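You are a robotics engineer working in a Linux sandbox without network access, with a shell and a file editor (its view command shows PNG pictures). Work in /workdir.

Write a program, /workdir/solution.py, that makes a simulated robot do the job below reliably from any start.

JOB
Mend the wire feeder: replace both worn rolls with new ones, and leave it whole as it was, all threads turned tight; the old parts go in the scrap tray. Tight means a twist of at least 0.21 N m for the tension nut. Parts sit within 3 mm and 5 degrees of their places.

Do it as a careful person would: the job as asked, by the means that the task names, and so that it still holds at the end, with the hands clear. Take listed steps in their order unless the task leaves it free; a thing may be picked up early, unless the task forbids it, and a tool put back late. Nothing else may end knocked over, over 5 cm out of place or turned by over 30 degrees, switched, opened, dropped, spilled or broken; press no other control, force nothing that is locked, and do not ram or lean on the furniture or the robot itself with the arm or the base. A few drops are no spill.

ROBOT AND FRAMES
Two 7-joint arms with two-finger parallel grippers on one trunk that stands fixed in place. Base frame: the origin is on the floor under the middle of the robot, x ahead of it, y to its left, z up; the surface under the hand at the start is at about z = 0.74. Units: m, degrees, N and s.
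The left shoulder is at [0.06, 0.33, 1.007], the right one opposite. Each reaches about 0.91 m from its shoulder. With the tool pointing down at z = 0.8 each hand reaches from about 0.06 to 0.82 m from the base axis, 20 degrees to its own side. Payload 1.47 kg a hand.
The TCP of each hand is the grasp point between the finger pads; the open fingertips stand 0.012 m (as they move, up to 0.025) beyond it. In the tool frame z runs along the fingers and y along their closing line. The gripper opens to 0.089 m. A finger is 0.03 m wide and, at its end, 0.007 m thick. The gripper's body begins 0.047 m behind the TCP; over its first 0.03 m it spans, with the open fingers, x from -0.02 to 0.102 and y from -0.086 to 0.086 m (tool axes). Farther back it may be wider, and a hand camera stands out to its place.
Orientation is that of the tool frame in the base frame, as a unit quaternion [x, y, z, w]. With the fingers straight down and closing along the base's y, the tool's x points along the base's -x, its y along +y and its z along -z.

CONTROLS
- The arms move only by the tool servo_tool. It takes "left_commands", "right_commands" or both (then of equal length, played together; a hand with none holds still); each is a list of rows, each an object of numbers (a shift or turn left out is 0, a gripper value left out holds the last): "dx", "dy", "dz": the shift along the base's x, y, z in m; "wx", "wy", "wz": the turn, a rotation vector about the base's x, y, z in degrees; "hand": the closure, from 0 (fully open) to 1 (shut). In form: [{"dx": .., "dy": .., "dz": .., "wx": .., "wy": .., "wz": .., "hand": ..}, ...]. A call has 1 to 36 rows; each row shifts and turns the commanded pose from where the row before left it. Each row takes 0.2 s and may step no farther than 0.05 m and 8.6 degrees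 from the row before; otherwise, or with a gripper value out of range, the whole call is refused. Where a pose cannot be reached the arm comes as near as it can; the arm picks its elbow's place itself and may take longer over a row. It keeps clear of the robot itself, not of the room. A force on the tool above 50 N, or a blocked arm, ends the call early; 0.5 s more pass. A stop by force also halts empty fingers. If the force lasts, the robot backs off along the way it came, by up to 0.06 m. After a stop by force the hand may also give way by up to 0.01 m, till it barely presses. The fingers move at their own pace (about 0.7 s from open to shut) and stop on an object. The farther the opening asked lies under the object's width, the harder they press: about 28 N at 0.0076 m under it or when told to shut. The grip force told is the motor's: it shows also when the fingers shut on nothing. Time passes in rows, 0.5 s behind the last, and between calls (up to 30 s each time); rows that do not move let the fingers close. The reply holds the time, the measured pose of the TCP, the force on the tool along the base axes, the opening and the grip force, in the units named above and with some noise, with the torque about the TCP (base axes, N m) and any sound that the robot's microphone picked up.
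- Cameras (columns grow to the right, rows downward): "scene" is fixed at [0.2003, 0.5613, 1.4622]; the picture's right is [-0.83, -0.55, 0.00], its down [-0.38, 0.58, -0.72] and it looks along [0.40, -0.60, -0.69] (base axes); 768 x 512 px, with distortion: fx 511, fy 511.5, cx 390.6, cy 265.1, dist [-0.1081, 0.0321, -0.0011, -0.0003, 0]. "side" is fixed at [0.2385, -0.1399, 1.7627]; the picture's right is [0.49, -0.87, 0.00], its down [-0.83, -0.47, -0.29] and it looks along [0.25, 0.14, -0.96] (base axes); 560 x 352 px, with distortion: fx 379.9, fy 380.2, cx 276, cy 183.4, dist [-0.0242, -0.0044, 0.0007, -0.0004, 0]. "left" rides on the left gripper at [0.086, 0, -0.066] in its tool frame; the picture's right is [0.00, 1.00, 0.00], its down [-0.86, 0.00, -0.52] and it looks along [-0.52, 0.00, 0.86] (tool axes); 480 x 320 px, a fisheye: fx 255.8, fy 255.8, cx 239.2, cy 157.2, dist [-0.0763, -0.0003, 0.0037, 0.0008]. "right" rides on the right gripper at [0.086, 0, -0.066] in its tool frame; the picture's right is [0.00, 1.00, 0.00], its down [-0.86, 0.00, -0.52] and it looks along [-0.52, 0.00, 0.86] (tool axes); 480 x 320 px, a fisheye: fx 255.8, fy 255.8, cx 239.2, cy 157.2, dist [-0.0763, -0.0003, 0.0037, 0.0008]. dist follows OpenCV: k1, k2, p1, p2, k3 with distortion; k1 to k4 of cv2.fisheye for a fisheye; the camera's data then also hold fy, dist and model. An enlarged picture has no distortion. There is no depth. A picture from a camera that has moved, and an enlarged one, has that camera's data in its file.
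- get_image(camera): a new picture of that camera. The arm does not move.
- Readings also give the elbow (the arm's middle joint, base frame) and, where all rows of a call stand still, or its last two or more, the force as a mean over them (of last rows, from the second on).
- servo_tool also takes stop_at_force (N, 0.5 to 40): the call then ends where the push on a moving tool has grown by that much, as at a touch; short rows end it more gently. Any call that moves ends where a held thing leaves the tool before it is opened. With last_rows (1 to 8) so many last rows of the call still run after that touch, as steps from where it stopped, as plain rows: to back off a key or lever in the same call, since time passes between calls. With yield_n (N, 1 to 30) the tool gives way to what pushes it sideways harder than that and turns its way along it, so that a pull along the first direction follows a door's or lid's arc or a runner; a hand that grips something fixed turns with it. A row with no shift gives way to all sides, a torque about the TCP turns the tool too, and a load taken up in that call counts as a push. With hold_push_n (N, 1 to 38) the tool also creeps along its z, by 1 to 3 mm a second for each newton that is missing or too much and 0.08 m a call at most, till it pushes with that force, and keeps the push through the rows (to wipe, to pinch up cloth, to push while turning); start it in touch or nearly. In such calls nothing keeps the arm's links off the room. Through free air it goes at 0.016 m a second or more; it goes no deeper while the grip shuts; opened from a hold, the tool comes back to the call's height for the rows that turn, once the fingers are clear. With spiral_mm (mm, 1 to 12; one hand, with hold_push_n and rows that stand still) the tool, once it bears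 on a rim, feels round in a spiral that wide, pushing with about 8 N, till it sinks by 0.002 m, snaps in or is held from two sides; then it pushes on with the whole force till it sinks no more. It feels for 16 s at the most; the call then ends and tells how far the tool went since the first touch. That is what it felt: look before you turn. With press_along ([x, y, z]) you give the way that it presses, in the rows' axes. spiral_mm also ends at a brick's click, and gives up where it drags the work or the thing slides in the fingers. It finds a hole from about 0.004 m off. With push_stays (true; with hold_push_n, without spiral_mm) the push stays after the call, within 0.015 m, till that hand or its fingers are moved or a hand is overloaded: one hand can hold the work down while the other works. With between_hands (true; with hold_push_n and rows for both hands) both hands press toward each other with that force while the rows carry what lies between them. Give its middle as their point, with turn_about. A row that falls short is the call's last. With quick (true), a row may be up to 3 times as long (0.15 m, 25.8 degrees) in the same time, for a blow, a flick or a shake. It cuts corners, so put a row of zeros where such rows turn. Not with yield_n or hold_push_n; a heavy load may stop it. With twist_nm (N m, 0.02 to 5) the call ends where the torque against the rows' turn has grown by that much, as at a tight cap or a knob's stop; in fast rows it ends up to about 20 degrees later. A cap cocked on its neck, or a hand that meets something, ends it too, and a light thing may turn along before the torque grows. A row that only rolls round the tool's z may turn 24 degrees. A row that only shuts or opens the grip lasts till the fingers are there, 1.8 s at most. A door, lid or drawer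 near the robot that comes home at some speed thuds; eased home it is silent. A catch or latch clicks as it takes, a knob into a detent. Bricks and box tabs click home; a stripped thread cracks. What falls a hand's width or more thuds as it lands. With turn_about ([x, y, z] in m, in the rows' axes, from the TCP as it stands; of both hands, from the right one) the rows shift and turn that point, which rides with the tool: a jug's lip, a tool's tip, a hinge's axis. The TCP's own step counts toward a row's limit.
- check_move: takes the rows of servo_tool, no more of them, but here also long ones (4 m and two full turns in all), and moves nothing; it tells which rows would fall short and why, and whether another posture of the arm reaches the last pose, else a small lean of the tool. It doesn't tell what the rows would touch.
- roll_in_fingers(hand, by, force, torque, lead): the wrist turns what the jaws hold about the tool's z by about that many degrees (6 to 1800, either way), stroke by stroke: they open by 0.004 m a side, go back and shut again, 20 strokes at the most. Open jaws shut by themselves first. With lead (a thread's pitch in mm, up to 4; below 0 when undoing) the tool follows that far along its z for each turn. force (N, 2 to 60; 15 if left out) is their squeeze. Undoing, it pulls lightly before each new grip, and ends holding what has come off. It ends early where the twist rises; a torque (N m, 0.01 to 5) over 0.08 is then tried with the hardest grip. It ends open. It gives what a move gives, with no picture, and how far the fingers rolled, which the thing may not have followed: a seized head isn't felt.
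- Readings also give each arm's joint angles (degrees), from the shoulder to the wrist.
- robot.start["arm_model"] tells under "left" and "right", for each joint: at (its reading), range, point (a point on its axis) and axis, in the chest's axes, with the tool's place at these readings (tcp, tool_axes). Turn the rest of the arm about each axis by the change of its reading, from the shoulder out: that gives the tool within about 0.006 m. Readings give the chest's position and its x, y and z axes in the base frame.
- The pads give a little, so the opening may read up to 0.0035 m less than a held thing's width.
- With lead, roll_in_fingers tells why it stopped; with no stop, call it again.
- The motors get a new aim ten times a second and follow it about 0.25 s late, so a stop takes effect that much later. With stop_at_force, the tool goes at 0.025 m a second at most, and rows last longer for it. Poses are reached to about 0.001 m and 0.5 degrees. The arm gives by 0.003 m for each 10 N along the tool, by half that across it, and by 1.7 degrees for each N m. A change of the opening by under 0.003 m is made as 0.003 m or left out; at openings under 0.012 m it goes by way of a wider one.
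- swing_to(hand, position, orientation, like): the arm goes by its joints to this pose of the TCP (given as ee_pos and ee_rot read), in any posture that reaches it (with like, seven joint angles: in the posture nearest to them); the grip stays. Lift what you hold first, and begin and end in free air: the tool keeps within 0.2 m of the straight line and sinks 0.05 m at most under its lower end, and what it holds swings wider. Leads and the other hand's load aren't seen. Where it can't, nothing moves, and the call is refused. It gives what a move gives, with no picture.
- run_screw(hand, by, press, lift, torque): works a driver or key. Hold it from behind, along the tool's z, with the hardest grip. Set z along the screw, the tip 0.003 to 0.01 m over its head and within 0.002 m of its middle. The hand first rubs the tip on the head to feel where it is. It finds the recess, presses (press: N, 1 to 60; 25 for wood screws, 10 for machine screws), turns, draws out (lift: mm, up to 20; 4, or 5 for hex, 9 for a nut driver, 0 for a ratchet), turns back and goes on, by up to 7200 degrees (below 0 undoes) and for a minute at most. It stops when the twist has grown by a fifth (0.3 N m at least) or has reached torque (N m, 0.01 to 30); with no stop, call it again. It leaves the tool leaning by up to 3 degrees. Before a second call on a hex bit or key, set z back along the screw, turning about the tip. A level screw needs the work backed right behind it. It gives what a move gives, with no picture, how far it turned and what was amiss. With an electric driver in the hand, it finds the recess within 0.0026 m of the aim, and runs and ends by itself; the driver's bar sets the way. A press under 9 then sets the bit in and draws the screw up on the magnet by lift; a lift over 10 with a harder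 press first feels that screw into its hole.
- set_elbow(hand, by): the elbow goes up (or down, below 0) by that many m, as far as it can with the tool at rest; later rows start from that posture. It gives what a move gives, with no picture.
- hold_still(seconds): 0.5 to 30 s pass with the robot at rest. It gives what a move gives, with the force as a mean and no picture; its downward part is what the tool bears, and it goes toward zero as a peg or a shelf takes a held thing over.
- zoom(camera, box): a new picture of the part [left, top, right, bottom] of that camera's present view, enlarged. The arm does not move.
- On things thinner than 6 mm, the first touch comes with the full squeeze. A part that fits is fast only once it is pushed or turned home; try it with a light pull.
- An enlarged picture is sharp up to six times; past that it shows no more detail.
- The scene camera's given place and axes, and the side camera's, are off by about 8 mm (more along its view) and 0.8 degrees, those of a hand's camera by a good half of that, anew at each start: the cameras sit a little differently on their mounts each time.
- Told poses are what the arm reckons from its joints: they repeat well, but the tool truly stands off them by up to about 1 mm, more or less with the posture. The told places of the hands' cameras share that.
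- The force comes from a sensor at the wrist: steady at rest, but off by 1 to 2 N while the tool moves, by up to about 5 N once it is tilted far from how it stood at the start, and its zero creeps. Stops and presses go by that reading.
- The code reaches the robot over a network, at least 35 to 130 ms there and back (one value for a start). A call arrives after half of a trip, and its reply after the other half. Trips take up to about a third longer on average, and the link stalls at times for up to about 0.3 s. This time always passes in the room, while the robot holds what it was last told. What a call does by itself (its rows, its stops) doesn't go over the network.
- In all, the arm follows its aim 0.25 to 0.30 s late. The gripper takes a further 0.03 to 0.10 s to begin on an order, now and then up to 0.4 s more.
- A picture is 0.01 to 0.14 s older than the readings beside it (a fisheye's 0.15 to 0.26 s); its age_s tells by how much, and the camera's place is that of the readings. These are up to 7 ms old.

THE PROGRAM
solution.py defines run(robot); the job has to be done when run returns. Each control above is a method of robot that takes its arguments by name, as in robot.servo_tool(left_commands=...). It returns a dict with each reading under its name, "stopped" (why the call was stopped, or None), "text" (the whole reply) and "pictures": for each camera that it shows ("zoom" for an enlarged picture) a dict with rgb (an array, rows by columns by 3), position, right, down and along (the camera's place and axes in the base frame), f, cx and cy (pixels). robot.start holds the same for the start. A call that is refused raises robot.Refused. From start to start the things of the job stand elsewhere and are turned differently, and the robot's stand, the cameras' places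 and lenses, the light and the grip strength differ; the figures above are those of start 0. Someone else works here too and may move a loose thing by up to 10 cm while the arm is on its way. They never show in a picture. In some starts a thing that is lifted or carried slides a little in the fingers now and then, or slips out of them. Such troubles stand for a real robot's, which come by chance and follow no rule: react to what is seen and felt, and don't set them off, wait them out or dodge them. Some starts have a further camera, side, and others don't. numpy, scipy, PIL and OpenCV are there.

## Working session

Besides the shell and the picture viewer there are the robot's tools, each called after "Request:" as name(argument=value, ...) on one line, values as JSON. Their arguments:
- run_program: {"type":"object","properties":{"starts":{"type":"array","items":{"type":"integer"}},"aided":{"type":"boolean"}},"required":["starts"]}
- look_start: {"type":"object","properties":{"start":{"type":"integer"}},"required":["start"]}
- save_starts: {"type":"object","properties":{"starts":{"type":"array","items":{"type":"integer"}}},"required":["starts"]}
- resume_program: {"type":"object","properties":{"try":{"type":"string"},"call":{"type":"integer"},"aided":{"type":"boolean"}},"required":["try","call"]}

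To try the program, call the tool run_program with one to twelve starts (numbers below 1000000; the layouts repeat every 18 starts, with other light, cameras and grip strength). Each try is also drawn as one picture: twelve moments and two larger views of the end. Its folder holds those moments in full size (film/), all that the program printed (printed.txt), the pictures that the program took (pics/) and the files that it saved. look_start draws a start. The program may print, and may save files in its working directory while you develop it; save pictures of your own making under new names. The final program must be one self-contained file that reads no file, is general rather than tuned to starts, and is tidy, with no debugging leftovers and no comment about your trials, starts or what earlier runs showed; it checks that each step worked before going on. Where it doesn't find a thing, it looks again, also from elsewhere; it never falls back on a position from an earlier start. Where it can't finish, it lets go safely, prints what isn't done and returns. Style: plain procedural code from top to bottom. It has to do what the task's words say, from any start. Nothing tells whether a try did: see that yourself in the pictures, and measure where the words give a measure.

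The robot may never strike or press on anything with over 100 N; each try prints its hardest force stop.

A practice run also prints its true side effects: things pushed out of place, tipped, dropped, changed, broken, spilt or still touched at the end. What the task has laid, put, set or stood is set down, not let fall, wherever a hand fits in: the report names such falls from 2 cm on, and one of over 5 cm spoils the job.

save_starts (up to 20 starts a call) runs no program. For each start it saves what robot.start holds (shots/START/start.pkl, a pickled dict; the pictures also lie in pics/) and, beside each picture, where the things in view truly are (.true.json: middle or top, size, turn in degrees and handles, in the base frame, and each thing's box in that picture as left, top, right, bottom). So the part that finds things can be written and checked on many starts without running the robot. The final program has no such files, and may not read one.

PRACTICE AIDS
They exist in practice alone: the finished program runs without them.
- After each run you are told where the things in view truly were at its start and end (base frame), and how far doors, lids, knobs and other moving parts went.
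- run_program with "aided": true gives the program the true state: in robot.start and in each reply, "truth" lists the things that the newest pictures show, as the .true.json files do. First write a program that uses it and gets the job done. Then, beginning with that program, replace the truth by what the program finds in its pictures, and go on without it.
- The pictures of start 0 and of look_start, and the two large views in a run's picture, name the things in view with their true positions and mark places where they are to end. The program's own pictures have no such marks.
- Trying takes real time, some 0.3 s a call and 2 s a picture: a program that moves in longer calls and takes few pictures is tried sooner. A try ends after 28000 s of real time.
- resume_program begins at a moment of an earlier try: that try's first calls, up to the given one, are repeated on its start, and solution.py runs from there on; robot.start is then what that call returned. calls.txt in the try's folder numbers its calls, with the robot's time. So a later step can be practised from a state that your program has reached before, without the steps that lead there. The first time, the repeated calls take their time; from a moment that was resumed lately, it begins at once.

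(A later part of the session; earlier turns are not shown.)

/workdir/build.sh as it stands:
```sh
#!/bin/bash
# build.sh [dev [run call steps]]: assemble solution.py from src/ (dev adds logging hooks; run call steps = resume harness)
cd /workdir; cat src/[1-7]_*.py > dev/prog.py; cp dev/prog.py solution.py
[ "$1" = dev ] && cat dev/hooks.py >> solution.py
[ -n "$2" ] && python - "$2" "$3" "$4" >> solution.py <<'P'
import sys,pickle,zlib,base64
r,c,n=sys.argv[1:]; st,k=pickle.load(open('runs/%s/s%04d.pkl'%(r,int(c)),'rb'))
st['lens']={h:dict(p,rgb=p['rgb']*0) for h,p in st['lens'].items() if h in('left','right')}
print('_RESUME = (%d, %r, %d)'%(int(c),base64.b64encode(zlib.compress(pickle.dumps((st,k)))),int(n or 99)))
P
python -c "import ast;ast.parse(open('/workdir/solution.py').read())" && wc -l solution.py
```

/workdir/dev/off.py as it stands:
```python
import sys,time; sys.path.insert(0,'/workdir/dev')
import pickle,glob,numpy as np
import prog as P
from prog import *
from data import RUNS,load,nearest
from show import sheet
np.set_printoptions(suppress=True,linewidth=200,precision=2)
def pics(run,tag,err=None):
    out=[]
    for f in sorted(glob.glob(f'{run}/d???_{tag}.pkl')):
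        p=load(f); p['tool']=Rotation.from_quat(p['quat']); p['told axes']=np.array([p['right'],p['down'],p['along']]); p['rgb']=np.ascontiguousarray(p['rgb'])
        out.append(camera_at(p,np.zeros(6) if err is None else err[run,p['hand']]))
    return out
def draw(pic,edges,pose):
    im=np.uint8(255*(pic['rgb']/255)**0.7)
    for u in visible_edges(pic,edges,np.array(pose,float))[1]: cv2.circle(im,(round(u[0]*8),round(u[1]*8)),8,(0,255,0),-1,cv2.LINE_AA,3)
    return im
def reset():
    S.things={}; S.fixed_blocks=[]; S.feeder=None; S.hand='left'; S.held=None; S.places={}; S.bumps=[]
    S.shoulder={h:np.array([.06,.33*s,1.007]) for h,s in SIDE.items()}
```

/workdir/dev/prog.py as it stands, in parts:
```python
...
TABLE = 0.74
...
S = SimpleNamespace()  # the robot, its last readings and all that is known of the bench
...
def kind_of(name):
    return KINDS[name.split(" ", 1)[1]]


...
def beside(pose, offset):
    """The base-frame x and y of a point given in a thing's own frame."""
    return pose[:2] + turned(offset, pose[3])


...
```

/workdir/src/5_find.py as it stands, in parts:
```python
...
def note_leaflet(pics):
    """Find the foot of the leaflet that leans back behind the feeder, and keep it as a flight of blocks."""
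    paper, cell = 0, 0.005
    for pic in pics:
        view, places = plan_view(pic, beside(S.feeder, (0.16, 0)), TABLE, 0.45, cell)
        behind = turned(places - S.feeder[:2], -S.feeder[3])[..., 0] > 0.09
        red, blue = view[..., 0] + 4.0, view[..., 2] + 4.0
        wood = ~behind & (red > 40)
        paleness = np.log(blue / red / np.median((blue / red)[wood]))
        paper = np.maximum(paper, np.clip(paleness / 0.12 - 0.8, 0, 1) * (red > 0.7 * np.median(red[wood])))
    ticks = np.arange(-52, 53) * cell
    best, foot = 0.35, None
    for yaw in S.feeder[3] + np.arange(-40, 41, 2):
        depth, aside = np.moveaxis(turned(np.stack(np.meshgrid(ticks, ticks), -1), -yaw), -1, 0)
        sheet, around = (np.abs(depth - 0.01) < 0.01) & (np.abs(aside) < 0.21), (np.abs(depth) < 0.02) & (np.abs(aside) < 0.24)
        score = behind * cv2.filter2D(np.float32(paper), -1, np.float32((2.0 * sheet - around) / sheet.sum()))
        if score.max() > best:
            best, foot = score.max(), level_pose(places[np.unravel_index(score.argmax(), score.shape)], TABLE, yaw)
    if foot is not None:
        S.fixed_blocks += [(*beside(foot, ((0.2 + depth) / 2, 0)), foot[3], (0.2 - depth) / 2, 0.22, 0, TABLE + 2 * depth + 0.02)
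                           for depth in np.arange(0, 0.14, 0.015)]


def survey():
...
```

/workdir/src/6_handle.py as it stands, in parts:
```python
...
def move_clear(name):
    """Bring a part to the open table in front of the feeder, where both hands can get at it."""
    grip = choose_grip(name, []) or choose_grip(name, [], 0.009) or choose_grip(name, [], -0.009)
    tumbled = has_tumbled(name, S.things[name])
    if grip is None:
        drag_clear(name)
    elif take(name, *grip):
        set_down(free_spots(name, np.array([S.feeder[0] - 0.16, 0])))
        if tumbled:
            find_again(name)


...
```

```bash
cd /workdir; cat dev/t25.py; cat dev/t13.py | head -80; cat dev/x_drop.py; cat dev/xl.sh; cat dev/hooks.py
```

```text
from off import *
import math,collections
# righting feasibility at the open spots; edge grips at walls
for r in ('033_start204','033_start206','033_start209'):
    fs=sorted(glob.glob(f'/workdir/runs/{r}/s????.pkl')); st,k=pickle.load(open(fs[7],'rb')); vars(S).update(st); F=S.feeder
    for name,tilt in (('left cap',108),('left nut',47),('left worn roll',90)):
        keep=S.things.pop(name); line=''
        for h in SIDE:
            S.hand=h; spot=free_spots(name,np.array([F[0]-.16,0]))[0]; line+=str(spot[:2])
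            for yaw in range(0,360,30):
                p=lying(name,spot[:3],yaw,tilt); p[2]=TABLE+top_height(name,tilt); S.things[name]=p; c=choose_righting(name)
                line+='-' if c is None else '%d'%min(9,grip_cost(c[0],name,p,yaw+c[2],c[1])/3)
        print(r[-3:],name,line); S.things[name]=keep
    for name in('left worn roll','left cap'):
        keep=S.things.pop(name); line=''; h=kind_of(name).half[0]-.002
        for xy in [(-.066-h,y) for y in(-.1,-.03,.04,.1)]+[(.062+h,y) for y in(-.1,-.03,.1)]+[(x,s*(.126+h)) for x in(-.03,.03) for s in(1,-1)]+[(.115+h,.04),(.09,.062+h),(.09,.018-h)]:
            S.things[name]=level_pose(beside(F,xy),TABLE+kind_of(name).tall)
            line+='0' if choose_grip(name,[]) else 's' if choose_grip(name,[],.009) or choose_grip(name,[],-.009) else '-'
        print(r[-3:],name,line); S.things[name]=keep
from off import *
import math
for r in RUNS[:18]:
    ps=pics(r,'survey'); truth={(t['name'],*t['centre']):t for p in ps for t in p['truth'] if 'centre' in t}
    T=lambda n:[t for t in truth.values() if t['name']==n]
    F=T('pressure bridge')[0]['centre']; reset(); S.things[BRIDGE]=level_pose(F,.835); note_feeder(); note_leaflet([ps[1],ps[3]])
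    t=T(TRAY)[0]; S.things[TRAY]=level_pose(t['centre'],.775,t['yaw']+90)
    for s,t in zip(SIDE,T('new roll')): S.things[s+' new roll']=level_pose(t['centre'],.754,t['yaw']+90)
    S.places={k:v.copy() for k,v in S.things.items()}; S.aim={h:SimpleNamespace(lean=0) for h in SIDE}; line=r[-7:]; t0=time.time()
    def go(name,goals):
        global line
        g=choose_grip(name,goals() if goals else []); line+=' '+name.split(' ',1)[1][:4]+':'
        if g is None:
            g=choose_grip(name,[]); line+='RELAY'
            if g is None: line+='NONE'; return
            S.hand=g[0]; S.held=SimpleNamespace(name=name,turn=g[2],lean=g[1],period=kind_of(name).period or 15,width=kind_of(name).width); del S.things[name]
            S.things[name]=choose_release(free_spots(name,np.array([F[0]-.16,0])))[0]; g=choose_grip(name,goals())
            if g is None: line+='NONE'; return
        line+='%s%d/%d'%(g[0][0],g[1],g[2]); S.hand=g[0]; S.held=SimpleNamespace(name=name,turn=g[2],lean=g[1],period=kind_of(name).period or 15,width=kind_of(name).width); p=S.things.pop(name)
        goal,yaw=choose_release(goals() if goals else free_spots(name,p)); S.things[name]=goal.copy()
        if name==BRIDGE and not goals: line+=str(goal[:2])+'%.2f'%min(gaps_to(np.array(blocks_of(BRIDGE)),v).min() for k,v in S.things.items() if not is_large(k) and v[2]<.78)
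    for n in('left nut','right nut',BRIDGE,'left cap','right cap'): go(n,None)
    for s in SIDE: go(s+' worn roll',lambda:tray_spots(s+' worn roll'))
    for s in SIDE: go(s+' new roll',lambda:[S.places[s+' worn roll']])
    for n in('left cap','right cap',BRIDGE,'left nut','right nut'): go(n,lambda:[S.places[n]])
    print(line,round(time.time()-t0))

def x_drop(_):
    bad = set()
    for name, dx, dy in _TODO:
        if name in bad: continue
        try:
            _log("=== DROP", name, dx, dy, _CALLS[0])
            fetch(name, [])
            goal = level_pose(beside(S.feeder, (dx, dy)), 0.85, S.feeder[3])
            yaw, lean = S.aim[S.hand].yaw if name != BRIDGE else S.feeder[3] + S.held.turn, S.held.lean
            goal[2] = 0.878 + kind_of(name).tall
            travel(hand_over(goal, yaw, lean), yaw, lean)
            S.things[name], S.held = held_pose(), None
            jaws(0.089); call("hold_still", seconds=1.5)
        except Mishap as e: _log("fail", e)
        for attempt in range(4):
            try:
                recover(name); fetch(name, []); set_down(free_spots(name, S.feeder - [.2, 0, 0, 0, 0, 0])); break
            except Mishap as e: _log("fail", e)
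            except GiveUp as e: _log("GIVEUP", e); print("GIVEUP", name); bad.add(name); break
        else: print("FAILED", name); bad.add(name)
        _log("=== DONE", name, S.things.get(name), _CALLS[0])
    print("all done")
STEPS[:] = [(x_drop, "x", "")] * 30
#!/bin/bash
# short log of a drop scenario
grep -E "===|fail|GIVEUP|< search|drag_clear|choose_righting|> take|SLIP|force on the tool passed|let_go" /workdir/runs/$1/log.txt | sed -E 's/ +/ /g; s/tcp.*//' | cut -c1-150


# ======== development hooks (not in the final program)
import pickle as _pk, time as _time, sys as _sys
_RESUME = None
_LOG = open("log.txt", "w")
_N = [0]
def _log(*a):
    _LOG.write("%.0f " % S.now["time"] + " ".join(np.array2string(np.asarray(x), precision=4, suppress_small=True, max_line_width=200) if isinstance(x, (np.ndarray, np.floating)) else str(x) for x in a) + "\n"); _LOG.flush()
def _wrap(name, show=lambda *a, **k: (), after=lambda r, *a, **k: ()):
    f = globals()[name]
    def g(*a, **k):
        if show: _log(">", name, *show(*a, **k))
        try: r = f(*a, **k)
        except Mishap as e:
            _log("!", name, e); raise
        if after: _log("<", name, *after(r, *a, **k))
        return r
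    globals()[name] = g
_measure = measure
def measure(name, guess, spread=0.003, pic=None):
    pic, pose, q = _measure(name, guess, spread, pic)
    _N[0] += 1
    if pic is not None:
        im = np.uint8(255 * (pic["rgb"] / 255) ** 0.75)
        for u in visible_edges(pic, edges_in_view(pic, name, guess) if has_tumbled(name, guess) else kind_of(name).edges, pose)[1]: cv2.circle(im, (round(u[0] * 8), round(u[1] * 8)), 7, (0, 255, 0) if q >= 1 else (255, 0, 255), -1, cv2.LINE_AA, 3)
        cv2.imwrite("m%03d.jpg" % _N[0], im[..., ::-1])
        _pk.dump(dict(pic=dict(pic, gradients={}), name=name, guess=guess, spread=spread, pose=pose, q=q, held=S.held and S.held.name, hand=S.hand), open("m%03d.pkl" % _N[0], "wb"))
    _log("  m%03d" % _N[0], name, "q%.2f" % q, pose, "d", np.round((pose - guess) * [1e3, 1e3, 1e3, 1, 1, 1], 1))
    return pic, pose, q
_call = call
_CALLS = [0]; _STEP = [0]
def call(control, **k):
    _CALLS[0] += 1
    if control == "swing_to" and abs(S.now[S.hand + "_joint angles"][2]) > 20: _log("  drift", S.now[S.hand + "_joint angles"], tcp(S.hand))
    try: r = _call(control, **k)
    except Mishap as e:
        _log("  SLIP", _CALLS[0], tcp(S.hand), gap(S.hand)); raise
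    except S.robot.Refused as e:
        _log("  refused", control, str(e)[:150], k.get("position")); raise
    heard = [l for l in r["text"].split("\n") if "heard" in l]
    if r.get("stopped") or heard: _log("  call", _CALLS[0], (r.get("stopped") or "")[:60], heard, tcp(S.hand), force(S.hand))
    return r
def _state(): return {k: v for k, v in vars(S).items() if k not in ("robot", "now")}
def _mark(step, name=None):
    _pk.dump((_state(), _STEP[0]), open("s%04d.pkl" % _CALLS[0], "wb"))
    _STEP[0] += 1
    return "=====", step.__name__, name, "call", _CALLS[0]
_wrap("persist", _mark, None)
_move = move
def move(point, yaw=None, lean=None, step=0.04, stop_at=None):
    r = _move(point, yaw, lean, step, stop_at)
    if _sys._getframe(1).f_code.co_name == "lower_feeling" and not stop_at: _log("    feel", tcp(S.hand), force(S.hand))
    return r
_wrap("take", lambda *a: a, lambda r, *a: (r, S.held and S.held.offset, gap(S.hand)))
_wrap("find_again", lambda *a: a, lambda r, n: ("< search", S.things.get(n)))
_wrap("calibrate", None, lambda r, n: (S.hand, r, S.camera_error[S.hand]))
_wrap("check_grip", None, lambda r: (S.held.offset, round(S.held.turn, 2), gap(S.hand)))
_wrap("let_go", lambda p: (S.held.name, p, "tcp", tcp(S.hand), "held at", held_pose()), None)
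_wrap("slide_on", None, lambda r, n, rest: (n, held_pose() - S.places[n]))
_wrap("note_leaflet", None, lambda r, p: (np.array(S.fixed_blocks[len(FEEDER_BLOCKS):][:1]),))
_wrap("recover", lambda *a: a, None)
_roll = roll
def roll(by, to, rows=9, **k):
    r = _roll(by, to, rows, **k)
    if rows == 1 or not r: _log("  roll", by, S.now[S.hand + "_torque"][2], tcp(S.hand))
    return r
_run = run
def run(robot):
    t0 = _time.process_time()
    try:
        if _RESUME:
            state, k = _pk.loads(__import__("zlib").decompress(__import__("base64").b64decode(_RESUME[1])))
            S.fallen = {}; vars(S).update(state); S.robot, S.now = robot, robot.start; _CALLS[0] = _RESUME[0]; _STEP[0] = k
            for step, name, _ in STEPS[k:k + _RESUME[2]]: persist(step, name)
        else: _run(robot)
    finally:
        _log("END cpu %.0f" % (_time.process_time() - t0), "calls", _CALLS[0], "bias", S.bias)
        _pk.dump({k: v for k, v in vars(S).items() if k not in ("robot", "now")}, open("state.pkl", "wb"))
_wrap("choose_righting", None, lambda r, n: (r, S.things[n]))
_wrap("drag_clear", lambda n: (n, S.things[n]), None)
_picture = picture
_P = [0]
def picture(centre=None, half=0.034):
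    pic = _picture(centre, half)
    if pic is not None and _sys._getframe(1).f_code.co_name in ("make_out", "look_down_on", "identify"):
        _P[0] += 1; _pk.dump(dict(pic=pic, centre=centre, things=dict(S.things)), open("p%03d.pkl" % _P[0], "wb"))
        cv2.imwrite("p%03d.jpg" % _P[0], np.uint8(255 * (pic["rgb"] / 255) ** 0.75)[..., ::-1]); _log("  p%03d" % _P[0], _sys._getframe(1).f_code.co_name, centre)
    return pic
```

```bash
cd /workdir; python - <<'E'
import re
p='src/6_handle.py'; s=open(p).read()
s=s.replace("np.array([S.feeder[0] - 0.16, 0])","np.array([S.feeder[0] - 0.2, 0])")
open(p,'w').write(s)
E
./build.sh dev; cd dev; sed -i 's/F\[0\]-.16/F[0]-.2/' t25.py t13.py; sed -i 's/def go(name,goals):/def go(name,goals):/' t13.py; python t25.py; python t13.py
```

```text
1562 solution.py
204 left cap [0.46 0.04]111111111111[0.46 0.04]111111111111
204 left nut [0.46 0.04]000000000000[0.46 0.04]000000000000
204 left worn roll [0.46 0.04]111111111111[0.46 0.04]111111111111
204 left worn roll 000-----000---
204 left cap ssss--sssss---
206 left cap [0.31 0.  ]111111111111[0.31 0.  ]111111111111
206 left nut [0.33 0.  ]000000000000[0.33 0.  ]000000000000
206 left worn roll [0.31 0.  ]111111111111[0.31 0.  ]111111111111
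206 left worn roll 0000ss-0s0-0--
206 left cap ssssssss-s-sss
209 left cap [0.33 0.09]111111111111[0.33 0.09]111111111111
209 left nut [0.31 0.09]000000000000[0.31 0.09]000000000000
209 left worn roll [0.31 0.09]111111111111[0.31 0.09]111111111111
209 left worn roll 00000--0000---
209 left cap ssssss-ssss---
_start0 nut:l0/90 nut:r0/90 brid:r0/0[ 0.34 -0.47]0.23 cap:r0/90 cap:r0/90 worn:r0/90 worn:r0/90 new :r0/150 new :l0/30 cap:l0/15 cap:l0/0 brid:r0/0 nut:l0/45 nut:r0/75 3
_start1 nut:l0/90 nut:r0/90 brid:l10/0[0.48 0.47]0.18 cap:l0/90 cap:l-10/180 worn:r-10/255 worn:r0/90 new :l0/150 new :l0/90 cap:l0/30 cap:l0/0 brid:l10/0 nut:l0/210 nut:r0/75 3
_start2 nut:l0/90 nut:l0/270 brid:l0/0[0.33 0.19]0.13 cap:l0/90 cap:l0/90 worn:r0/90 worn:r0/90 new :l0/30 new :l0/30 cap:l0/30 cap:r0/0 brid:r0/0 nut:r0/225 nut:r0/240 3
_start3 nut:l0/90 nut:l0/90 brid:l0/0[0.34 0.14]0.09 cap:l0/90 cap:l0/90 worn:r0/270 worn:r0/90 new :l0/30 new :l0/90 cap:l0/0 cap:l0/45 brid:l0/0 nut:l0/45 nut:r0/75 3
_start4 nut:l0/90 nut:l0/90 brid:l0/0[0.33 0.19]0.14 cap:l0/90 cap:l0/90 worn:r0/270 worn:r0/90 new :l0/30 new :l0/30 cap:l0/45 cap:l0/0 brid:l0/0 nut:l0/45 nut:l0/0 3
_start5 nut:l0/90 nut:l0/90 brid:l0/0[0.34 0.46]0.17 cap:l0/90 cap:l0/90 worn:r0/270 worn:r0/90 new :l0/30 new :l0/90 cap:l0/15 cap:l0/0 brid:l0/0 nut:l0/15 nut:r0/75 3
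_start6 nut:l0/270 nut:r0/90 brid:r10/0[ 0.48 -0.38]0.12 cap:l0/90 cap:r0/90 worn:r10/90 worn:r-10/270 new :l0/30 new :l-10/45 cap:l0/15 cap:r0/90 brid:r10/0 nut:l0/15 nut:r0/60 3
_start7 nut:l0/90 nut:l0/90 brid:l0/0[0.43 0.47]0.19 cap:l0/90 cap:l0/90 worn:r0/270 worn:r0/90 new :l0/30 new :l0/90 cap:l0/15 cap:l0/0 brid:l0/0 nut:l0/30 nut:r0/75 4
_start8 nut:l0/270 nut:r0/90 brid:r0/0[0.31 0.04]0.14 cap:r0/90 cap:r0/90 worn:r0/270 worn:r0/90 new :l0/90 new :l0/30 cap:r0/60 cap:r0/45 brid:r0/0 nut:r0/150 nut:r0/75 4
_start9 nut:l0/90 nut:l0/90 brid:l0/0[0.38 0.19]0.14 cap:l0/90 cap:l0/90 worn:r0/270 worn:r0/90 new :l0/30 new :l0/30 cap:l0/0 cap:l0/0 brid:l0/0 nut:l0/45 nut:l0/0 4
start10 nut:l0/90 nut:l0/90 brid:l0/0[0.38 0.46]0.16 cap:l0/90 cap:l0/90 worn:l0/90 worn:r0/90 new :l0/270 new :l0/150 cap:l0/15 cap:l0/0 brid:l0/0 nut:l0/30 nut:l0/0 4
start11 nut:l0/90 nut:l0/90 brid:l0/0[0.35 0.49]0.14 cap:l0/90 cap:l0/90 worn:r0/270 worn:r0/90 new :l0/150 new :l0/30 cap:l0/15 cap:l0/0 brid:l0/0 nut:l0/15 nut:l0/0 4
start12 nut:l0/270 nut:r0/90 brid:r10/0[ 0.46 -0.46]0.28 cap:l0/90 cap:r0/90 worn:r-10/270 worn:r0/90 new :l0/90 new :l-10/90 cap:l0/15 cap:r0/90 brid:r10/0 nut:l0/15 nut:r0/75 4
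start13 nut:l0/90 nut:l0/90 brid:l0/0[0.33 0.46]0.16 cap:l0/90 cap:l0/90 worn:r0/270 worn:r0/90 new :l0/30 new :l0/30 cap:l0/0 cap:l0/0 brid:l0/0 nut:l0/15 nut:l0/0 4
start14 nut:l0/90 nut:l0/90 brid:l0/0[0.51 0.49]0.14 cap:l0/90 cap:l0/90 worn:l0/270 worn:r0/90 new :l0/270 new :l0/210 cap:l0/15 cap:l0/15 brid:l0/0 nut:l0/45 nut:r0/75 4
start15 nut:l0/270 nut:r0/90 brid:r0/0[0.33 0.06]0.14 cap:r0/90 cap:r0/90 worn:r0/270 worn:r0/90 new :l0/30 new :r0/30 cap:r0/75 cap:r0/45 brid:r0/0 nut:r0/225 nut:r0/45 4
start16 nut:l0/90 nut:r0/90 brid:r0/0[ 0.45 -0.46]0.16 cap:r0/90 cap:r0/90 worn:r0/270 worn:r0/90 new :r0/90 new :r0/30 cap:r0/345 cap:r0/75 brid:r0/0 nut:l0/45 nut:r0/60 4
start17 nut:l0/90 nut:r0/90 brid:r0/0[ 0.34 -0.47]0.23 cap:r0/90 cap:r0/90 worn:r0/90 worn:r0/90 new :l0/270 new :l0/30 cap:l0/0 cap:l0/0 brid:r0/0 nut:l0/45 nut:r0/75 4
```

```bash
cd /workdir; awk 'length>120{print FILENAME":"FNR": "length": "$0}' src/*.py; python -m pyflakes dev/prog.py 2>&1 | head
```

```text
src/5_find.py:109: 121:             ways = [guess - [0, 0, 0, yaw, 0, 0] for guess in guesses[:3] for yaw in range(0, kind_of(name).period, 180)]
src/5_find.py:250: 127:         sheet, around = (np.abs(depth - 0.01) < 0.01) & (np.abs(aside) < 0.21), (np.abs(depth) < 0.02) & (np.abs(aside) < 0.24)
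src/5_find.py:255: 129:         S.fixed_blocks += [(*beside(foot, ((0.2 + depth) / 2, 0)), foot[3], (0.2 - depth) / 2, 0.22, 0, TABLE + 2 * depth + 0.02)
python3.13: No module named pyflakes
```

```bash
cd /workdir; python - <<'E'
p='src/5_find.py'; s=open(p).read()
def sub(a,b):
    global s
    assert s.count(a)==1,a
    s=s.replace(a,b)
sub("""            ways = [guess - [0, 0, 0, yaw, 0, 0] for guess in guesses[:3] for yaw in range(0, kind_of(name).period, 180)]
""","""            yaws = range(0, kind_of(name).period, 180)
            ways = [guess - [0, 0, 0, yaw, 0, 0] for guess in guesses[:3] for yaw in yaws]
""")
sub("""        sheet, around = (np.abs(depth - 0.01) < 0.01) & (np.abs(aside) < 0.21), (np.abs(depth) < 0.02) & (np.abs(aside) < 0.24)
""","""        sheet = (np.abs(depth - 0.01) < 0.01) & (np.abs(aside) < 0.21)
        around = (np.abs(depth) < 0.02) & (np.abs(aside) < 0.24)
""")
sub("""    if foot is not None:
        S.fixed_blocks += [(*beside(foot, ((0.2 + depth) / 2, 0)), foot[3], (0.2 - depth) / 2, 0.22, 0, TABLE + 2 * depth + 0.02)
                           for depth in np.arange(0, 0.14, 0.015)]
""","""    if foot is not None:
        for depth in np.arange(0, 0.14, 0.015):
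            middle, top = beside(foot, ((0.2 + depth) / 2, 0)), TABLE + 2 * depth + 0.02
            S.fixed_blocks.append((*middle, foot[3], (0.2 - depth) / 2, 0.22, 0, top))
""")
open(p,'w').write(s)
E
./build.sh dev
```

```text
1565 solution.py
```

Request:
run_program(starts=[300,301,302,303,304,305,306,307,308,309,310,311])

```text
start 300: the program ran to its end; ended at 1502 s after 1086 calls; force stops 0; side effects: none; picture: runs/040_start300/film.png
truly, at the start (base frame, m): new roll middle [0.674, 0.251, 0.747], turned -110.0 degrees; new roll middle [0.703, 0.334, 0.747], turned -4.0 degrees; pressure bridge middle [0.681, 0.0, 0.821], turned -90.0 degrees; roll cap middle [0.665, 0.04, 0.817], turned -90.0 degrees; roll cap middle [0.665, -0.04, 0.817], turned -90.0 degrees; tension nut middle [0.657, 0.092, 0.844], turned -90.0 degrees; tension nut middle [0.657, -0.092, 0.844], turned -90.0 degrees; worn roll middle [0.665, 0.04, 0.801], turned -90.0 degrees; worn roll middle [0.665, -0.04, 0.801], turned -90.0 degrees; scrap top [0.592, -0.217, 0.744], turned -60.0 degrees; scrap tray middle [0.592, -0.217, 0.757], turned -60.0 degrees
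truly, at the end (base frame, m): new roll middle [0.665, 0.04, 0.801], turned 90.0 degrees; new roll middle [0.665, -0.04, 0.801], turned -90.0 degrees; pressure bridge middle [0.681, 0.0, 0.821], turned -90.0 degrees; roll cap middle [0.665, 0.04, 0.817], turned 0.0 degrees; roll cap middle [0.665, -0.04, 0.817], turned -105.0 degrees; tension nut middle [0.657, 0.092, 0.844], turned -93.0 degrees; tension nut middle [0.657, -0.092, 0.844], turned 148.0 degrees; worn roll middle [0.576, -0.192, 0.751], turned -60.0 degrees; worn roll middle [0.605, -0.244, 0.751], turned -60.0 degrees; scrap top [0.592, -0.217, 0.744], turned -60.0 degrees
Trying again: the right cap isn't where it was.
Both rolls are replaced, the feeder is whole and its nuts are tight.

start 301: the program ran to its end; ended at 1504 s after 1056 calls; force stops 0; side effects: none; picture: runs/040_start301/film.png
truly, at the start (base frame, m): new roll middle [0.512, 0.291, 0.747], turned -28.0 degrees; new roll middle [0.484, 0.174, 0.747], turned -179.0 degrees; pressure bridge middle [0.531, 0.0, 0.821], turned -90.0 degrees; roll cap middle [0.515, 0.04, 0.817], turned -90.0 degrees; tension nut middle [0.507, 0.092, 0.844], turned -90.0 degrees; tension nut middle [0.507, -0.092, 0.844], turned -90.0 degrees; worn roll middle [0.515, 0.04, 0.801], turned -90.0 degrees; worn roll middle [0.515, -0.04, 0.801], turned -90.0 degrees; scrap top [0.502, -0.281, 0.744], turned -94.0 degrees; scrap tray middle [0.502, -0.281, 0.757], turned -94.0 degrees
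truly, at the end (base frame, m): new roll middle [0.515, -0.039, 0.801], turned 150.0 degrees; new roll middle [0.515, 0.04, 0.801], turned -30.0 degrees; pressure bridge middle [0.531, 0.0, 0.821], turned -90.0 degrees; roll cap middle [0.515, 0.04, 0.817], turned 0.0 degrees; roll cap middle [0.515, -0.04, 0.817], turned 75.0 degrees; tension nut middle [0.507, 0.092, 0.844], turned 176.0 degrees; tension nut middle [0.507, -0.092, 0.844], turned 86.0 degrees; worn roll middle [0.499, -0.311, 0.751], turned 86.0 degrees; worn roll middle [0.506, -0.252, 0.751], turned 86.0 degrees; scrap top [0.502, -0.281, 0.744], turned -94.0 degrees; scrap tray middle [0.502, -0.281, 0.757], turned -94.0 degrees
Both rolls are replaced, the feeder is whole and its nuts are tight.

start 302: the program ran to its end; ended at 1959 s after 1574 calls; force stops 0; side effects: none; picture: runs/040_start302/film.png
truly, at the start (base frame, m): new roll middle [0.747, 0.199, 0.747], turned 15.0 degrees; new roll middle [0.496, 0.247, 0.747], turned -57.0 degrees; pressure bridge middle [0.631, 0.05, 0.821], turned -90.0 degrees; roll cap middle [0.615, 0.09, 0.817], turned -90.0 degrees; roll cap middle [0.615, 0.01, 0.817], turned -90.0 degrees; tension nut middle [0.607, 0.142, 0.844], turned -90.0 degrees; tension nut middle [0.607, -0.042, 0.844], turned -90.0 degrees; worn roll middle [0.615, 0.09, 0.801], turned -90.0 degrees; worn roll middle [0.615, 0.01, 0.801], turned -90.0 degrees; scrap top [0.566, -0.172, 0.744], turned -115.0 degrees; scrap tray middle [0.566, -0.172, 0.757], turned -115.0 degrees
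truly, at the end (base frame, m): new roll middle [0.615, 0.01, 0.801], turned 150.0 degrees; new roll middle [0.615, 0.09, 0.801], turned -31.0 degrees; pressure bridge middle [0.631, 0.05, 0.821], turned -90.0 degrees; roll cap middle [0.615, 0.09, 0.817], turned 75.0 degrees; roll cap middle [0.615, 0.01, 0.817], turned 0.0 degrees; tension nut middle [0.607, 0.142, 0.844], turned 62.0 degrees; tension nut middle [0.607, -0.042, 0.844], turned 55.0 degrees; worn roll middle [0.578, -0.146, 0.751], turned 69.0 degrees; worn roll middle [0.552, -0.201, 0.751], turned -115.0 degrees; scrap top [0.566, -0.172, 0.744], turned -115.0 degrees
Trying again: the pressure bridge slipped out of the fingers.
Trying again: the left nut doesn't tighten.
Trying again: the left nut doesn't tighten.
Trying again: the right nut doesn't tighten.
Trying again: the right nut doesn't tighten.
Trying again: the right nut doesn't tighten.
Trying again: the right nut doesn't tighten.
Trying again: the right nut doesn't tighten.
Trying again: the right nut doesn't tighten.
Stopped: the step failed again and again. Not done: tighten the right nut; see that the left worn roll lies in the tray; see that the right worn roll lies in the tray.

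start 303: the program ran to its end; ended at 1426 s after 1041 calls; force stops 0; side effects: none; picture: runs/040_start303/film.png
truly, at the start (base frame, m): new roll middle [0.632, 0.06, 0.747], turned 94.0 degrees; new roll middle [0.376, -0.186, 0.747], turned 126.0 degrees; pressure bridge middle [0.531, -0.1, 0.821], turned -90.0 degrees; roll cap middle [0.515, -0.06, 0.817], turned -90.0 degrees; roll cap middle [0.515, -0.14, 0.817], turned -90.0 degrees; tension nut middle [0.507, -0.008, 0.844], turned -90.0 degrees; tension nut middle [0.507, -0.192, 0.844], turned -90.0 degrees; worn roll middle [0.515, -0.06, 0.801], turned -90.0 degrees; worn roll middle [0.515, -0.14, 0.801], turned -90.0 degrees; scrap top [0.62, -0.399, 0.744], turned -70.0 degrees
truly, at the end (base frame, m): new roll middle [0.515, -0.14, 0.801], turned 150.0 degrees; new roll middle [0.515, -0.06, 0.801], turned -30.0 degrees; pressure bridge middle [0.531, -0.1, 0.821], turned -90.0 degrees; roll cap middle [0.515, -0.06, 0.817], turned 16.0 degrees; roll cap middle [0.515, -0.14, 0.817], turned -45.0 degrees; tension nut middle [0.507, -0.008, 0.844], turned -124.0 degrees; tension nut middle [0.507, -0.192, 0.844], turned 80.0 degrees; worn roll middle [0.608, -0.369, 0.751], turned -70.0 degrees; worn roll middle [0.628, -0.426, 0.751], turned -70.0 degrees; scrap top [0.62, -0.399, 0.744], turned -70.0 degrees; scrap tray middle [0.62, -0.399, 0.757], turned -70.0 degrees
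Both rolls are replaced, the feeder is whole and its nuts are tight.

start 304: the program ran to its end; ended at 1596 s after 1104 calls; force stops 0; side effects: none; picture: runs/040_start304/film.png
truly, at the start (base frame, m): new roll middle [0.446, 0.006, 0.747], turned -51.0 degrees; new roll middle [0.528, 0.063, 0.747], turned -14.0 degrees; pressure bridge middle [0.631, -0.1, 0.821], turned -90.0 degrees; roll cap middle [0.615, -0.06, 0.817], turned -90.0 degrees; roll cap middle [0.615, -0.14, 0.817], turned -90.0 degrees; tension nut middle [0.607, -0.008, 0.844], turned -90.0 degrees; tension nut middle [0.607, -0.192, 0.844], turned -90.0 degrees; worn roll middle [0.615, -0.06, 0.801], turned -90.0 degrees; worn roll middle [0.615, -0.14, 0.801], turned -90.0 degrees; scrap top [0.671, -0.387, 0.744], turned -69.0 degrees; scrap tray middle [0.671, -0.387, 0.757], turned -69.0 degrees
truly, at the end (base frame, m): new roll middle [0.615, -0.059, 0.801], turned 90.0 degrees; new roll middle [0.615, -0.14, 0.801], turned 151.0 degrees; pressure bridge middle [0.631, -0.1, 0.821], turned -90.0 degrees; roll cap middle [0.615, -0.06, 0.817], turned 60.0 degrees; roll cap middle [0.615, -0.14, 0.817], turned 78.0 degrees; tension nut middle [0.607, -0.008, 0.844], turned -177.0 degrees; tension nut middle [0.607, -0.192, 0.844], turned -113.0 degrees; worn roll middle [0.653, -0.341, 0.751], turned -69.0 degrees; worn roll middle [0.674, -0.399, 0.751], turned -70.0 degrees; scrap top [0.671, -0.387, 0.744], turned -69.0 degrees
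Trying again: the right worn roll slipped out of the fingers.
Both rolls are replaced, the feeder is whole and its nuts are tight.

start 305: the program ran to its end; ended at 1442 s after 1038 calls; force stops 0; side effects: none; picture: runs/040_start305/film.png
truly, at the start (base frame, m): new roll middle [0.622, 0.149, 0.747], turned 36.0 degrees; new roll middle [0.44, 0.097, 0.747], turned 131.0 degrees; pressure bridge middle [0.581, -0.05, 0.821], turned -90.0 degrees; roll cap middle [0.565, -0.01, 0.817], turned -90.0 degrees; roll cap middle [0.565, -0.09, 0.817], turned -90.0 degrees; tension nut middle [0.557, 0.042, 0.844], turned -90.0 degrees; tension nut middle [0.557, -0.142, 0.844], turned -90.0 degrees; worn roll middle [0.565, -0.01, 0.801], turned -90.0 degrees; worn roll middle [0.565, -0.09, 0.801], turned -90.0 degrees; scrap top [0.536, -0.307, 0.744], turned -118.0 degrees; scrap tray middle [0.536, -0.307, 0.757], turned -118.0 degrees; leaflet middle [0.794, 0.081, 0.873], turned -81.0 degrees
truly, at the end (base frame, m): new roll middle [0.565, -0.09, 0.801], turned 90.0 degrees; new roll middle [0.565, -0.01, 0.801], turned -90.0 degrees; pressure bridge middle [0.581, -0.05, 0.821], turned -90.0 degrees; roll cap middle [0.565, -0.01, 0.817], turned 1.0 degrees; roll cap middle [0.565, -0.09, 0.817], turned -30.0 degrees; tension nut middle [0.557, 0.042, 0.844], turned -113.0 degrees; tension nut middle [0.557, -0.142, 0.844], turned 170.0 degrees; worn roll middle [0.519, -0.335, 0.751], turned 63.0 degrees; worn roll middle [0.548, -0.28, 0.751], turned 62.0 degrees; scrap top [0.536, -0.307, 0.744], turned -118.0 degrees; scrap tray middle [0.536, -0.307, 0.757], turned -118.0 degrees
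Both rolls are replaced, the feeder is whole and its nuts are tight.

start 306: the program ran to its end; ended at 1488 s after 1002 calls; force stops 0; side effects: none; picture: runs/040_start306/film.png
truly, at the start (base frame, m): new roll middle [0.434, -0.05, 0.747], turned -115.0 degrees; new roll middle [0.433, 0.267, 0.747], turned -46.0 degrees; pressure bridge middle [0.581, -0.05, 0.821], turned -90.0 degrees; roll cap middle [0.565, -0.01, 0.817], turned -90.0 degrees; roll cap middle [0.565, -0.09, 0.817], turned -90.0 degrees; tension nut middle [0.557, 0.042, 0.844], turned -90.0 degrees; tension nut middle [0.557, -0.142, 0.844], turned -90.0 degrees; worn roll middle [0.565, -0.01, 0.801], turned -90.0 degrees; worn roll middle [0.565, -0.09, 0.801], turned -90.0 degrees; scrap top [0.501, -0.328, 0.744], turned -67.0 degrees; scrap tray middle [0.501, -0.328, 0.757], turned -67.0 degrees
truly, at the end (base frame, m): new roll middle [0.565, -0.01, 0.801], turned 30.0 degrees; new roll middle [0.566, -0.09, 0.801], turned 150.0 degrees; pressure bridge middle [0.581, -0.05, 0.821], turned -90.0 degrees; roll cap middle [0.565, -0.01, 0.817], turned 75.0 degrees; roll cap middle [0.565, -0.09, 0.817], turned -60.0 degrees; tension nut middle [0.557, 0.042, 0.844], turned 70.0 degrees; tension nut middle [0.557, -0.142, 0.844], turned 170.0 degrees; worn roll middle [0.487, -0.301, 0.751], turned -67.0 degrees; worn roll middle [0.511, -0.356, 0.751], turned -68.0 degrees; scrap top [0.501, -0.328, 0.744], turned -67.0 degrees; scrap tray middle [0.501, -0.328, 0.757], turned -67.0 degrees
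Both rolls are replaced, the feeder is whole and its nuts are tight.

start 307: the program ran to its end; ended at 1460 s after 1012 calls; force stops 0; side effects: none; picture: runs/040_start307/film.png
truly, at the start (base frame, m): new roll middle [0.518, 0.037, 0.747], turned 170.0 degrees; new roll middle [0.638, 0.238, 0.747], turned 86.0 degrees; pressure bridge middle [0.681, 0.05, 0.821], turned -90.0 degrees; roll cap middle [0.665, 0.09, 0.817], turned -90.0 degrees; roll cap middle [0.665, 0.01, 0.817], turned -90.0 degrees; tension nut middle [0.657, 0.142, 0.844], turned -90.0 degrees; tension nut middle [0.657, -0.042, 0.844], turned -90.0 degrees; worn roll middle [0.665, 0.09, 0.801], turned -90.0 degrees; worn roll middle [0.665, 0.01, 0.801], turned -90.0 degrees; scrap top [0.584, -0.214, 0.744], turned -125.0 degrees; scrap tray middle [0.584, -0.214, 0.757], turned -125.0 degrees
truly, at the end (base frame, m): new roll middle [0.665, 0.09, 0.801], turned 30.0 degrees; new roll middle [0.665, 0.01, 0.801], turned -150.0 degrees; pressure bridge middle [0.681, 0.05, 0.821], turned -90.0 degrees; roll cap middle [0.665, 0.09, 0.817], turned -30.0 degrees; roll cap middle [0.665, 0.01, 0.817], turned -45.0 degrees; tension nut middle [0.657, 0.142, 0.844], turned 134.0 degrees; tension nut middle [0.657, -0.042, 0.844], turned 81.0 degrees; worn roll middle [0.564, -0.239, 0.751], turned -126.0 degrees; worn roll middle [0.599, -0.19, 0.751], turned 54.0 degrees; scrap top [0.584, -0.214, 0.744], turned -125.0 degrees
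Both rolls are replaced, the feeder is whole and its nuts are tight.

start 308: the program ran to its end; ended at 1443 s after 1050 calls; force stops 0; side effects: none; picture: runs/040_start308/film.png
truly, at the start (base frame, m): new roll middle [0.635, 0.097, 0.747], turned 113.0 degrees; new roll middle [0.369, -0.045, 0.747], turned -113.0 degrees; pressure bridge middle [0.531, -0.05, 0.821], turned -90.0 degrees; roll cap middle [0.515, -0.01, 0.817], turned -90.0 degrees; roll cap middle [0.515, -0.09, 0.817], turned -90.0 degrees; tension nut middle [0.507, 0.042, 0.844], turned -90.0 degrees; tension nut middle [0.507, -0.142, 0.844], turned -90.0 degrees; worn roll middle [0.515, -0.01, 0.801], turned -90.0 degrees; worn roll middle [0.515, -0.09, 0.801], turned -90.0 degrees; scrap top [0.544, -0.349, 0.744], turned -80.0 degrees; scrap tray middle [0.544, -0.349, 0.757], turned -80.0 degrees
truly, at the end (base frame, m): new roll middle [0.515, -0.09, 0.801], turned 150.0 degrees; new roll middle [0.516, -0.01, 0.801], turned 30.0 degrees; pressure bridge middle [0.531, -0.05, 0.821], turned -90.0 degrees; roll cap middle [0.515, -0.01, 0.817], turned -45.0 degrees; roll cap middle [0.515, -0.09, 0.817], turned 31.0 degrees; tension nut middle [0.507, 0.042, 0.844], turned 97.0 degrees; tension nut middle [0.507, -0.142, 0.844], turned -127.0 degrees; worn roll middle [0.538, -0.322, 0.751], turned 100.0 degrees; worn roll middle [0.548, -0.381, 0.751], turned -80.0 degrees; scrap top [0.544, -0.349, 0.744], turned -80.0 degrees; scrap tray middle [0.544, -0.349, 0.757], turned -80.0 degrees
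Both rolls are replaced, the feeder is whole and its nuts are tight.

start 309: the program ran to its end; ended at 1387 s after 990 calls; force stops 0; side effects: none; picture: runs/040_start309/film.png
truly, at the start (base frame, m): new roll middle [0.557, 0.308, 0.747], turned 132.0 degrees; new roll middle [0.465, 0.123, 0.747], turned -134.0 degrees; pressure bridge middle [0.581, 0.0, 0.821], turned -90.0 degrees; roll cap middle [0.565, 0.04, 0.817], turned -90.0 degrees; roll cap middle [0.565, -0.04, 0.817], turned -90.0 degrees; tension nut middle [0.557, 0.092, 0.844], turned -90.0 degrees; tension nut middle [0.557, -0.092, 0.844], turned -90.0 degrees; worn roll middle [0.565, 0.04, 0.801], turned -90.0 degrees; worn roll middle [0.565, -0.04, 0.801], turned -90.0 degrees; scrap top [0.609, -0.242, 0.744], turned -117.0 degrees; scrap tray middle [0.609, -0.242, 0.757], turned -117.0 degrees; leaflet middle [0.792, 0.137, 0.873], turned -78.0 degrees
truly, at the end (base frame, m): new roll middle [0.565, -0.04, 0.801], turned 150.0 degrees; new roll middle [0.565, 0.04, 0.801], turned 150.0 degrees; pressure bridge middle [0.581, 0.0, 0.821], turned -90.0 degrees; roll cap middle [0.565, 0.04, 0.817], turned -15.0 degrees; roll cap middle [0.565, -0.04, 0.817], turned 90.0 degrees; tension nut middle [0.557, 0.092, 0.844], turned -80.0 degrees; tension nut middle [0.557, -0.092, 0.844], turned -132.0 degrees; worn roll middle [0.594, -0.268, 0.751], turned 63.0 degrees; worn roll middle [0.621, -0.214, 0.751], turned -117.0 degrees; scrap top [0.609, -0.242, 0.744], turned -117.0 degrees
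Both rolls are replaced, the feeder is whole and its nuts are tight.

start 310: the program ran to its end; ended at 1446 s after 991 calls; force stops 0; side effects: none; picture: runs/040_start310/film.png
truly, at the start (base frame, m): new roll middle [0.649, 0.323, 0.747], turned -13.0 degrees; new roll middle [0.533, 0.384, 0.747], turned 6.0 degrees; pressure bridge middle [0.531, 0.05, 0.821], turned -90.0 degrees; roll cap middle [0.515, 0.01, 0.817], turned -90.0 degrees; tension nut middle [0.507, 0.142, 0.844], turned -90.0 degrees; tension nut middle [0.507, -0.042, 0.844], turned -90.0 degrees; worn roll middle [0.515, 0.09, 0.801], turned -90.0 degrees; worn roll middle [0.515, 0.01, 0.801], turned -90.0 degrees; scrap top [0.595, -0.201, 0.744], turned -82.0 degrees; scrap tray middle [0.595, -0.201, 0.757], turned -82.0 degrees
truly, at the end (base frame, m): new roll middle [0.515, 0.01, 0.801], turned -30.0 degrees; new roll middle [0.515, 0.09, 0.801], turned 30.0 degrees; pressure bridge middle [0.531, 0.05, 0.821], turned -90.0 degrees; roll cap middle [0.515, 0.09, 0.817], turned -15.0 degrees; roll cap middle [0.515, 0.01, 0.817], turned 0.0 degrees; tension nut middle [0.507, 0.142, 0.844], turned 103.0 degrees; tension nut middle [0.507, -0.042, 0.844], turned -79.0 degrees; worn roll middle [0.589, -0.173, 0.751], turned 97.0 degrees; worn roll middle [0.6, -0.234, 0.751], turned -81.0 degrees; scrap top [0.595, -0.201, 0.744], turned -82.0 degrees
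Both rolls are replaced, the feeder is whole and its nuts are tight.

start 311: the program ran to its end; ended at 1461 s after 1037 calls; force stops 0; side effects: none; picture: runs/040_start311/film.png
truly, at the start (base frame, m): new roll middle [0.522, 0.265, 0.747], turned -171.0 degrees; new roll middle [0.674, 0.135, 0.747], turned -163.0 degrees; pressure bridge middle [0.581, 0.0, 0.821], turned -90.0 degrees; roll cap middle [0.565, 0.04, 0.817], turned -90.0 degrees; roll cap middle [0.565, -0.04, 0.817], turned -90.0 degrees; tension nut middle [0.557, 0.092, 0.844], turned -90.0 degrees; tension nut middle [0.557, -0.092, 0.844], turned -90.0 degrees; worn roll middle [0.565, 0.04, 0.801], turned -90.0 degrees; worn roll middle [0.565, -0.04, 0.801], turned -90.0 degrees; scrap top [0.546, -0.282, 0.744], turned -65.0 degrees; scrap tray middle [0.546, -0.282, 0.757], turned -65.0 degrees
truly, at the end (base frame, m): new roll middle [0.566, 0.04, 0.801], turned 31.0 degrees; new roll middle [0.565, -0.04, 0.801], turned 91.0 degrees; pressure bridge middle [0.581, 0.0, 0.821], turned -90.0 degrees; roll cap middle [0.565, 0.04, 0.817], turned 0.0 degrees; roll cap middle [0.565, -0.04, 0.817], turned -76.0 degrees; tension nut middle [0.557, 0.092, 0.844], turned 161.0 degrees; tension nut middle [0.557, -0.092, 0.844], turned 124.0 degrees; worn roll middle [0.532, -0.253, 0.751], turned -66.0 degrees; worn roll middle [0.557, -0.308, 0.751], turned 114.0 degrees; scrap top [0.546, -0.282, 0.744], turned -65.0 degrees; scrap tray middle [0.546, -0.282, 0.757], turned -65.0 degrees
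Both rolls are replaced, the feeder is whole and its nuts are tight.
```

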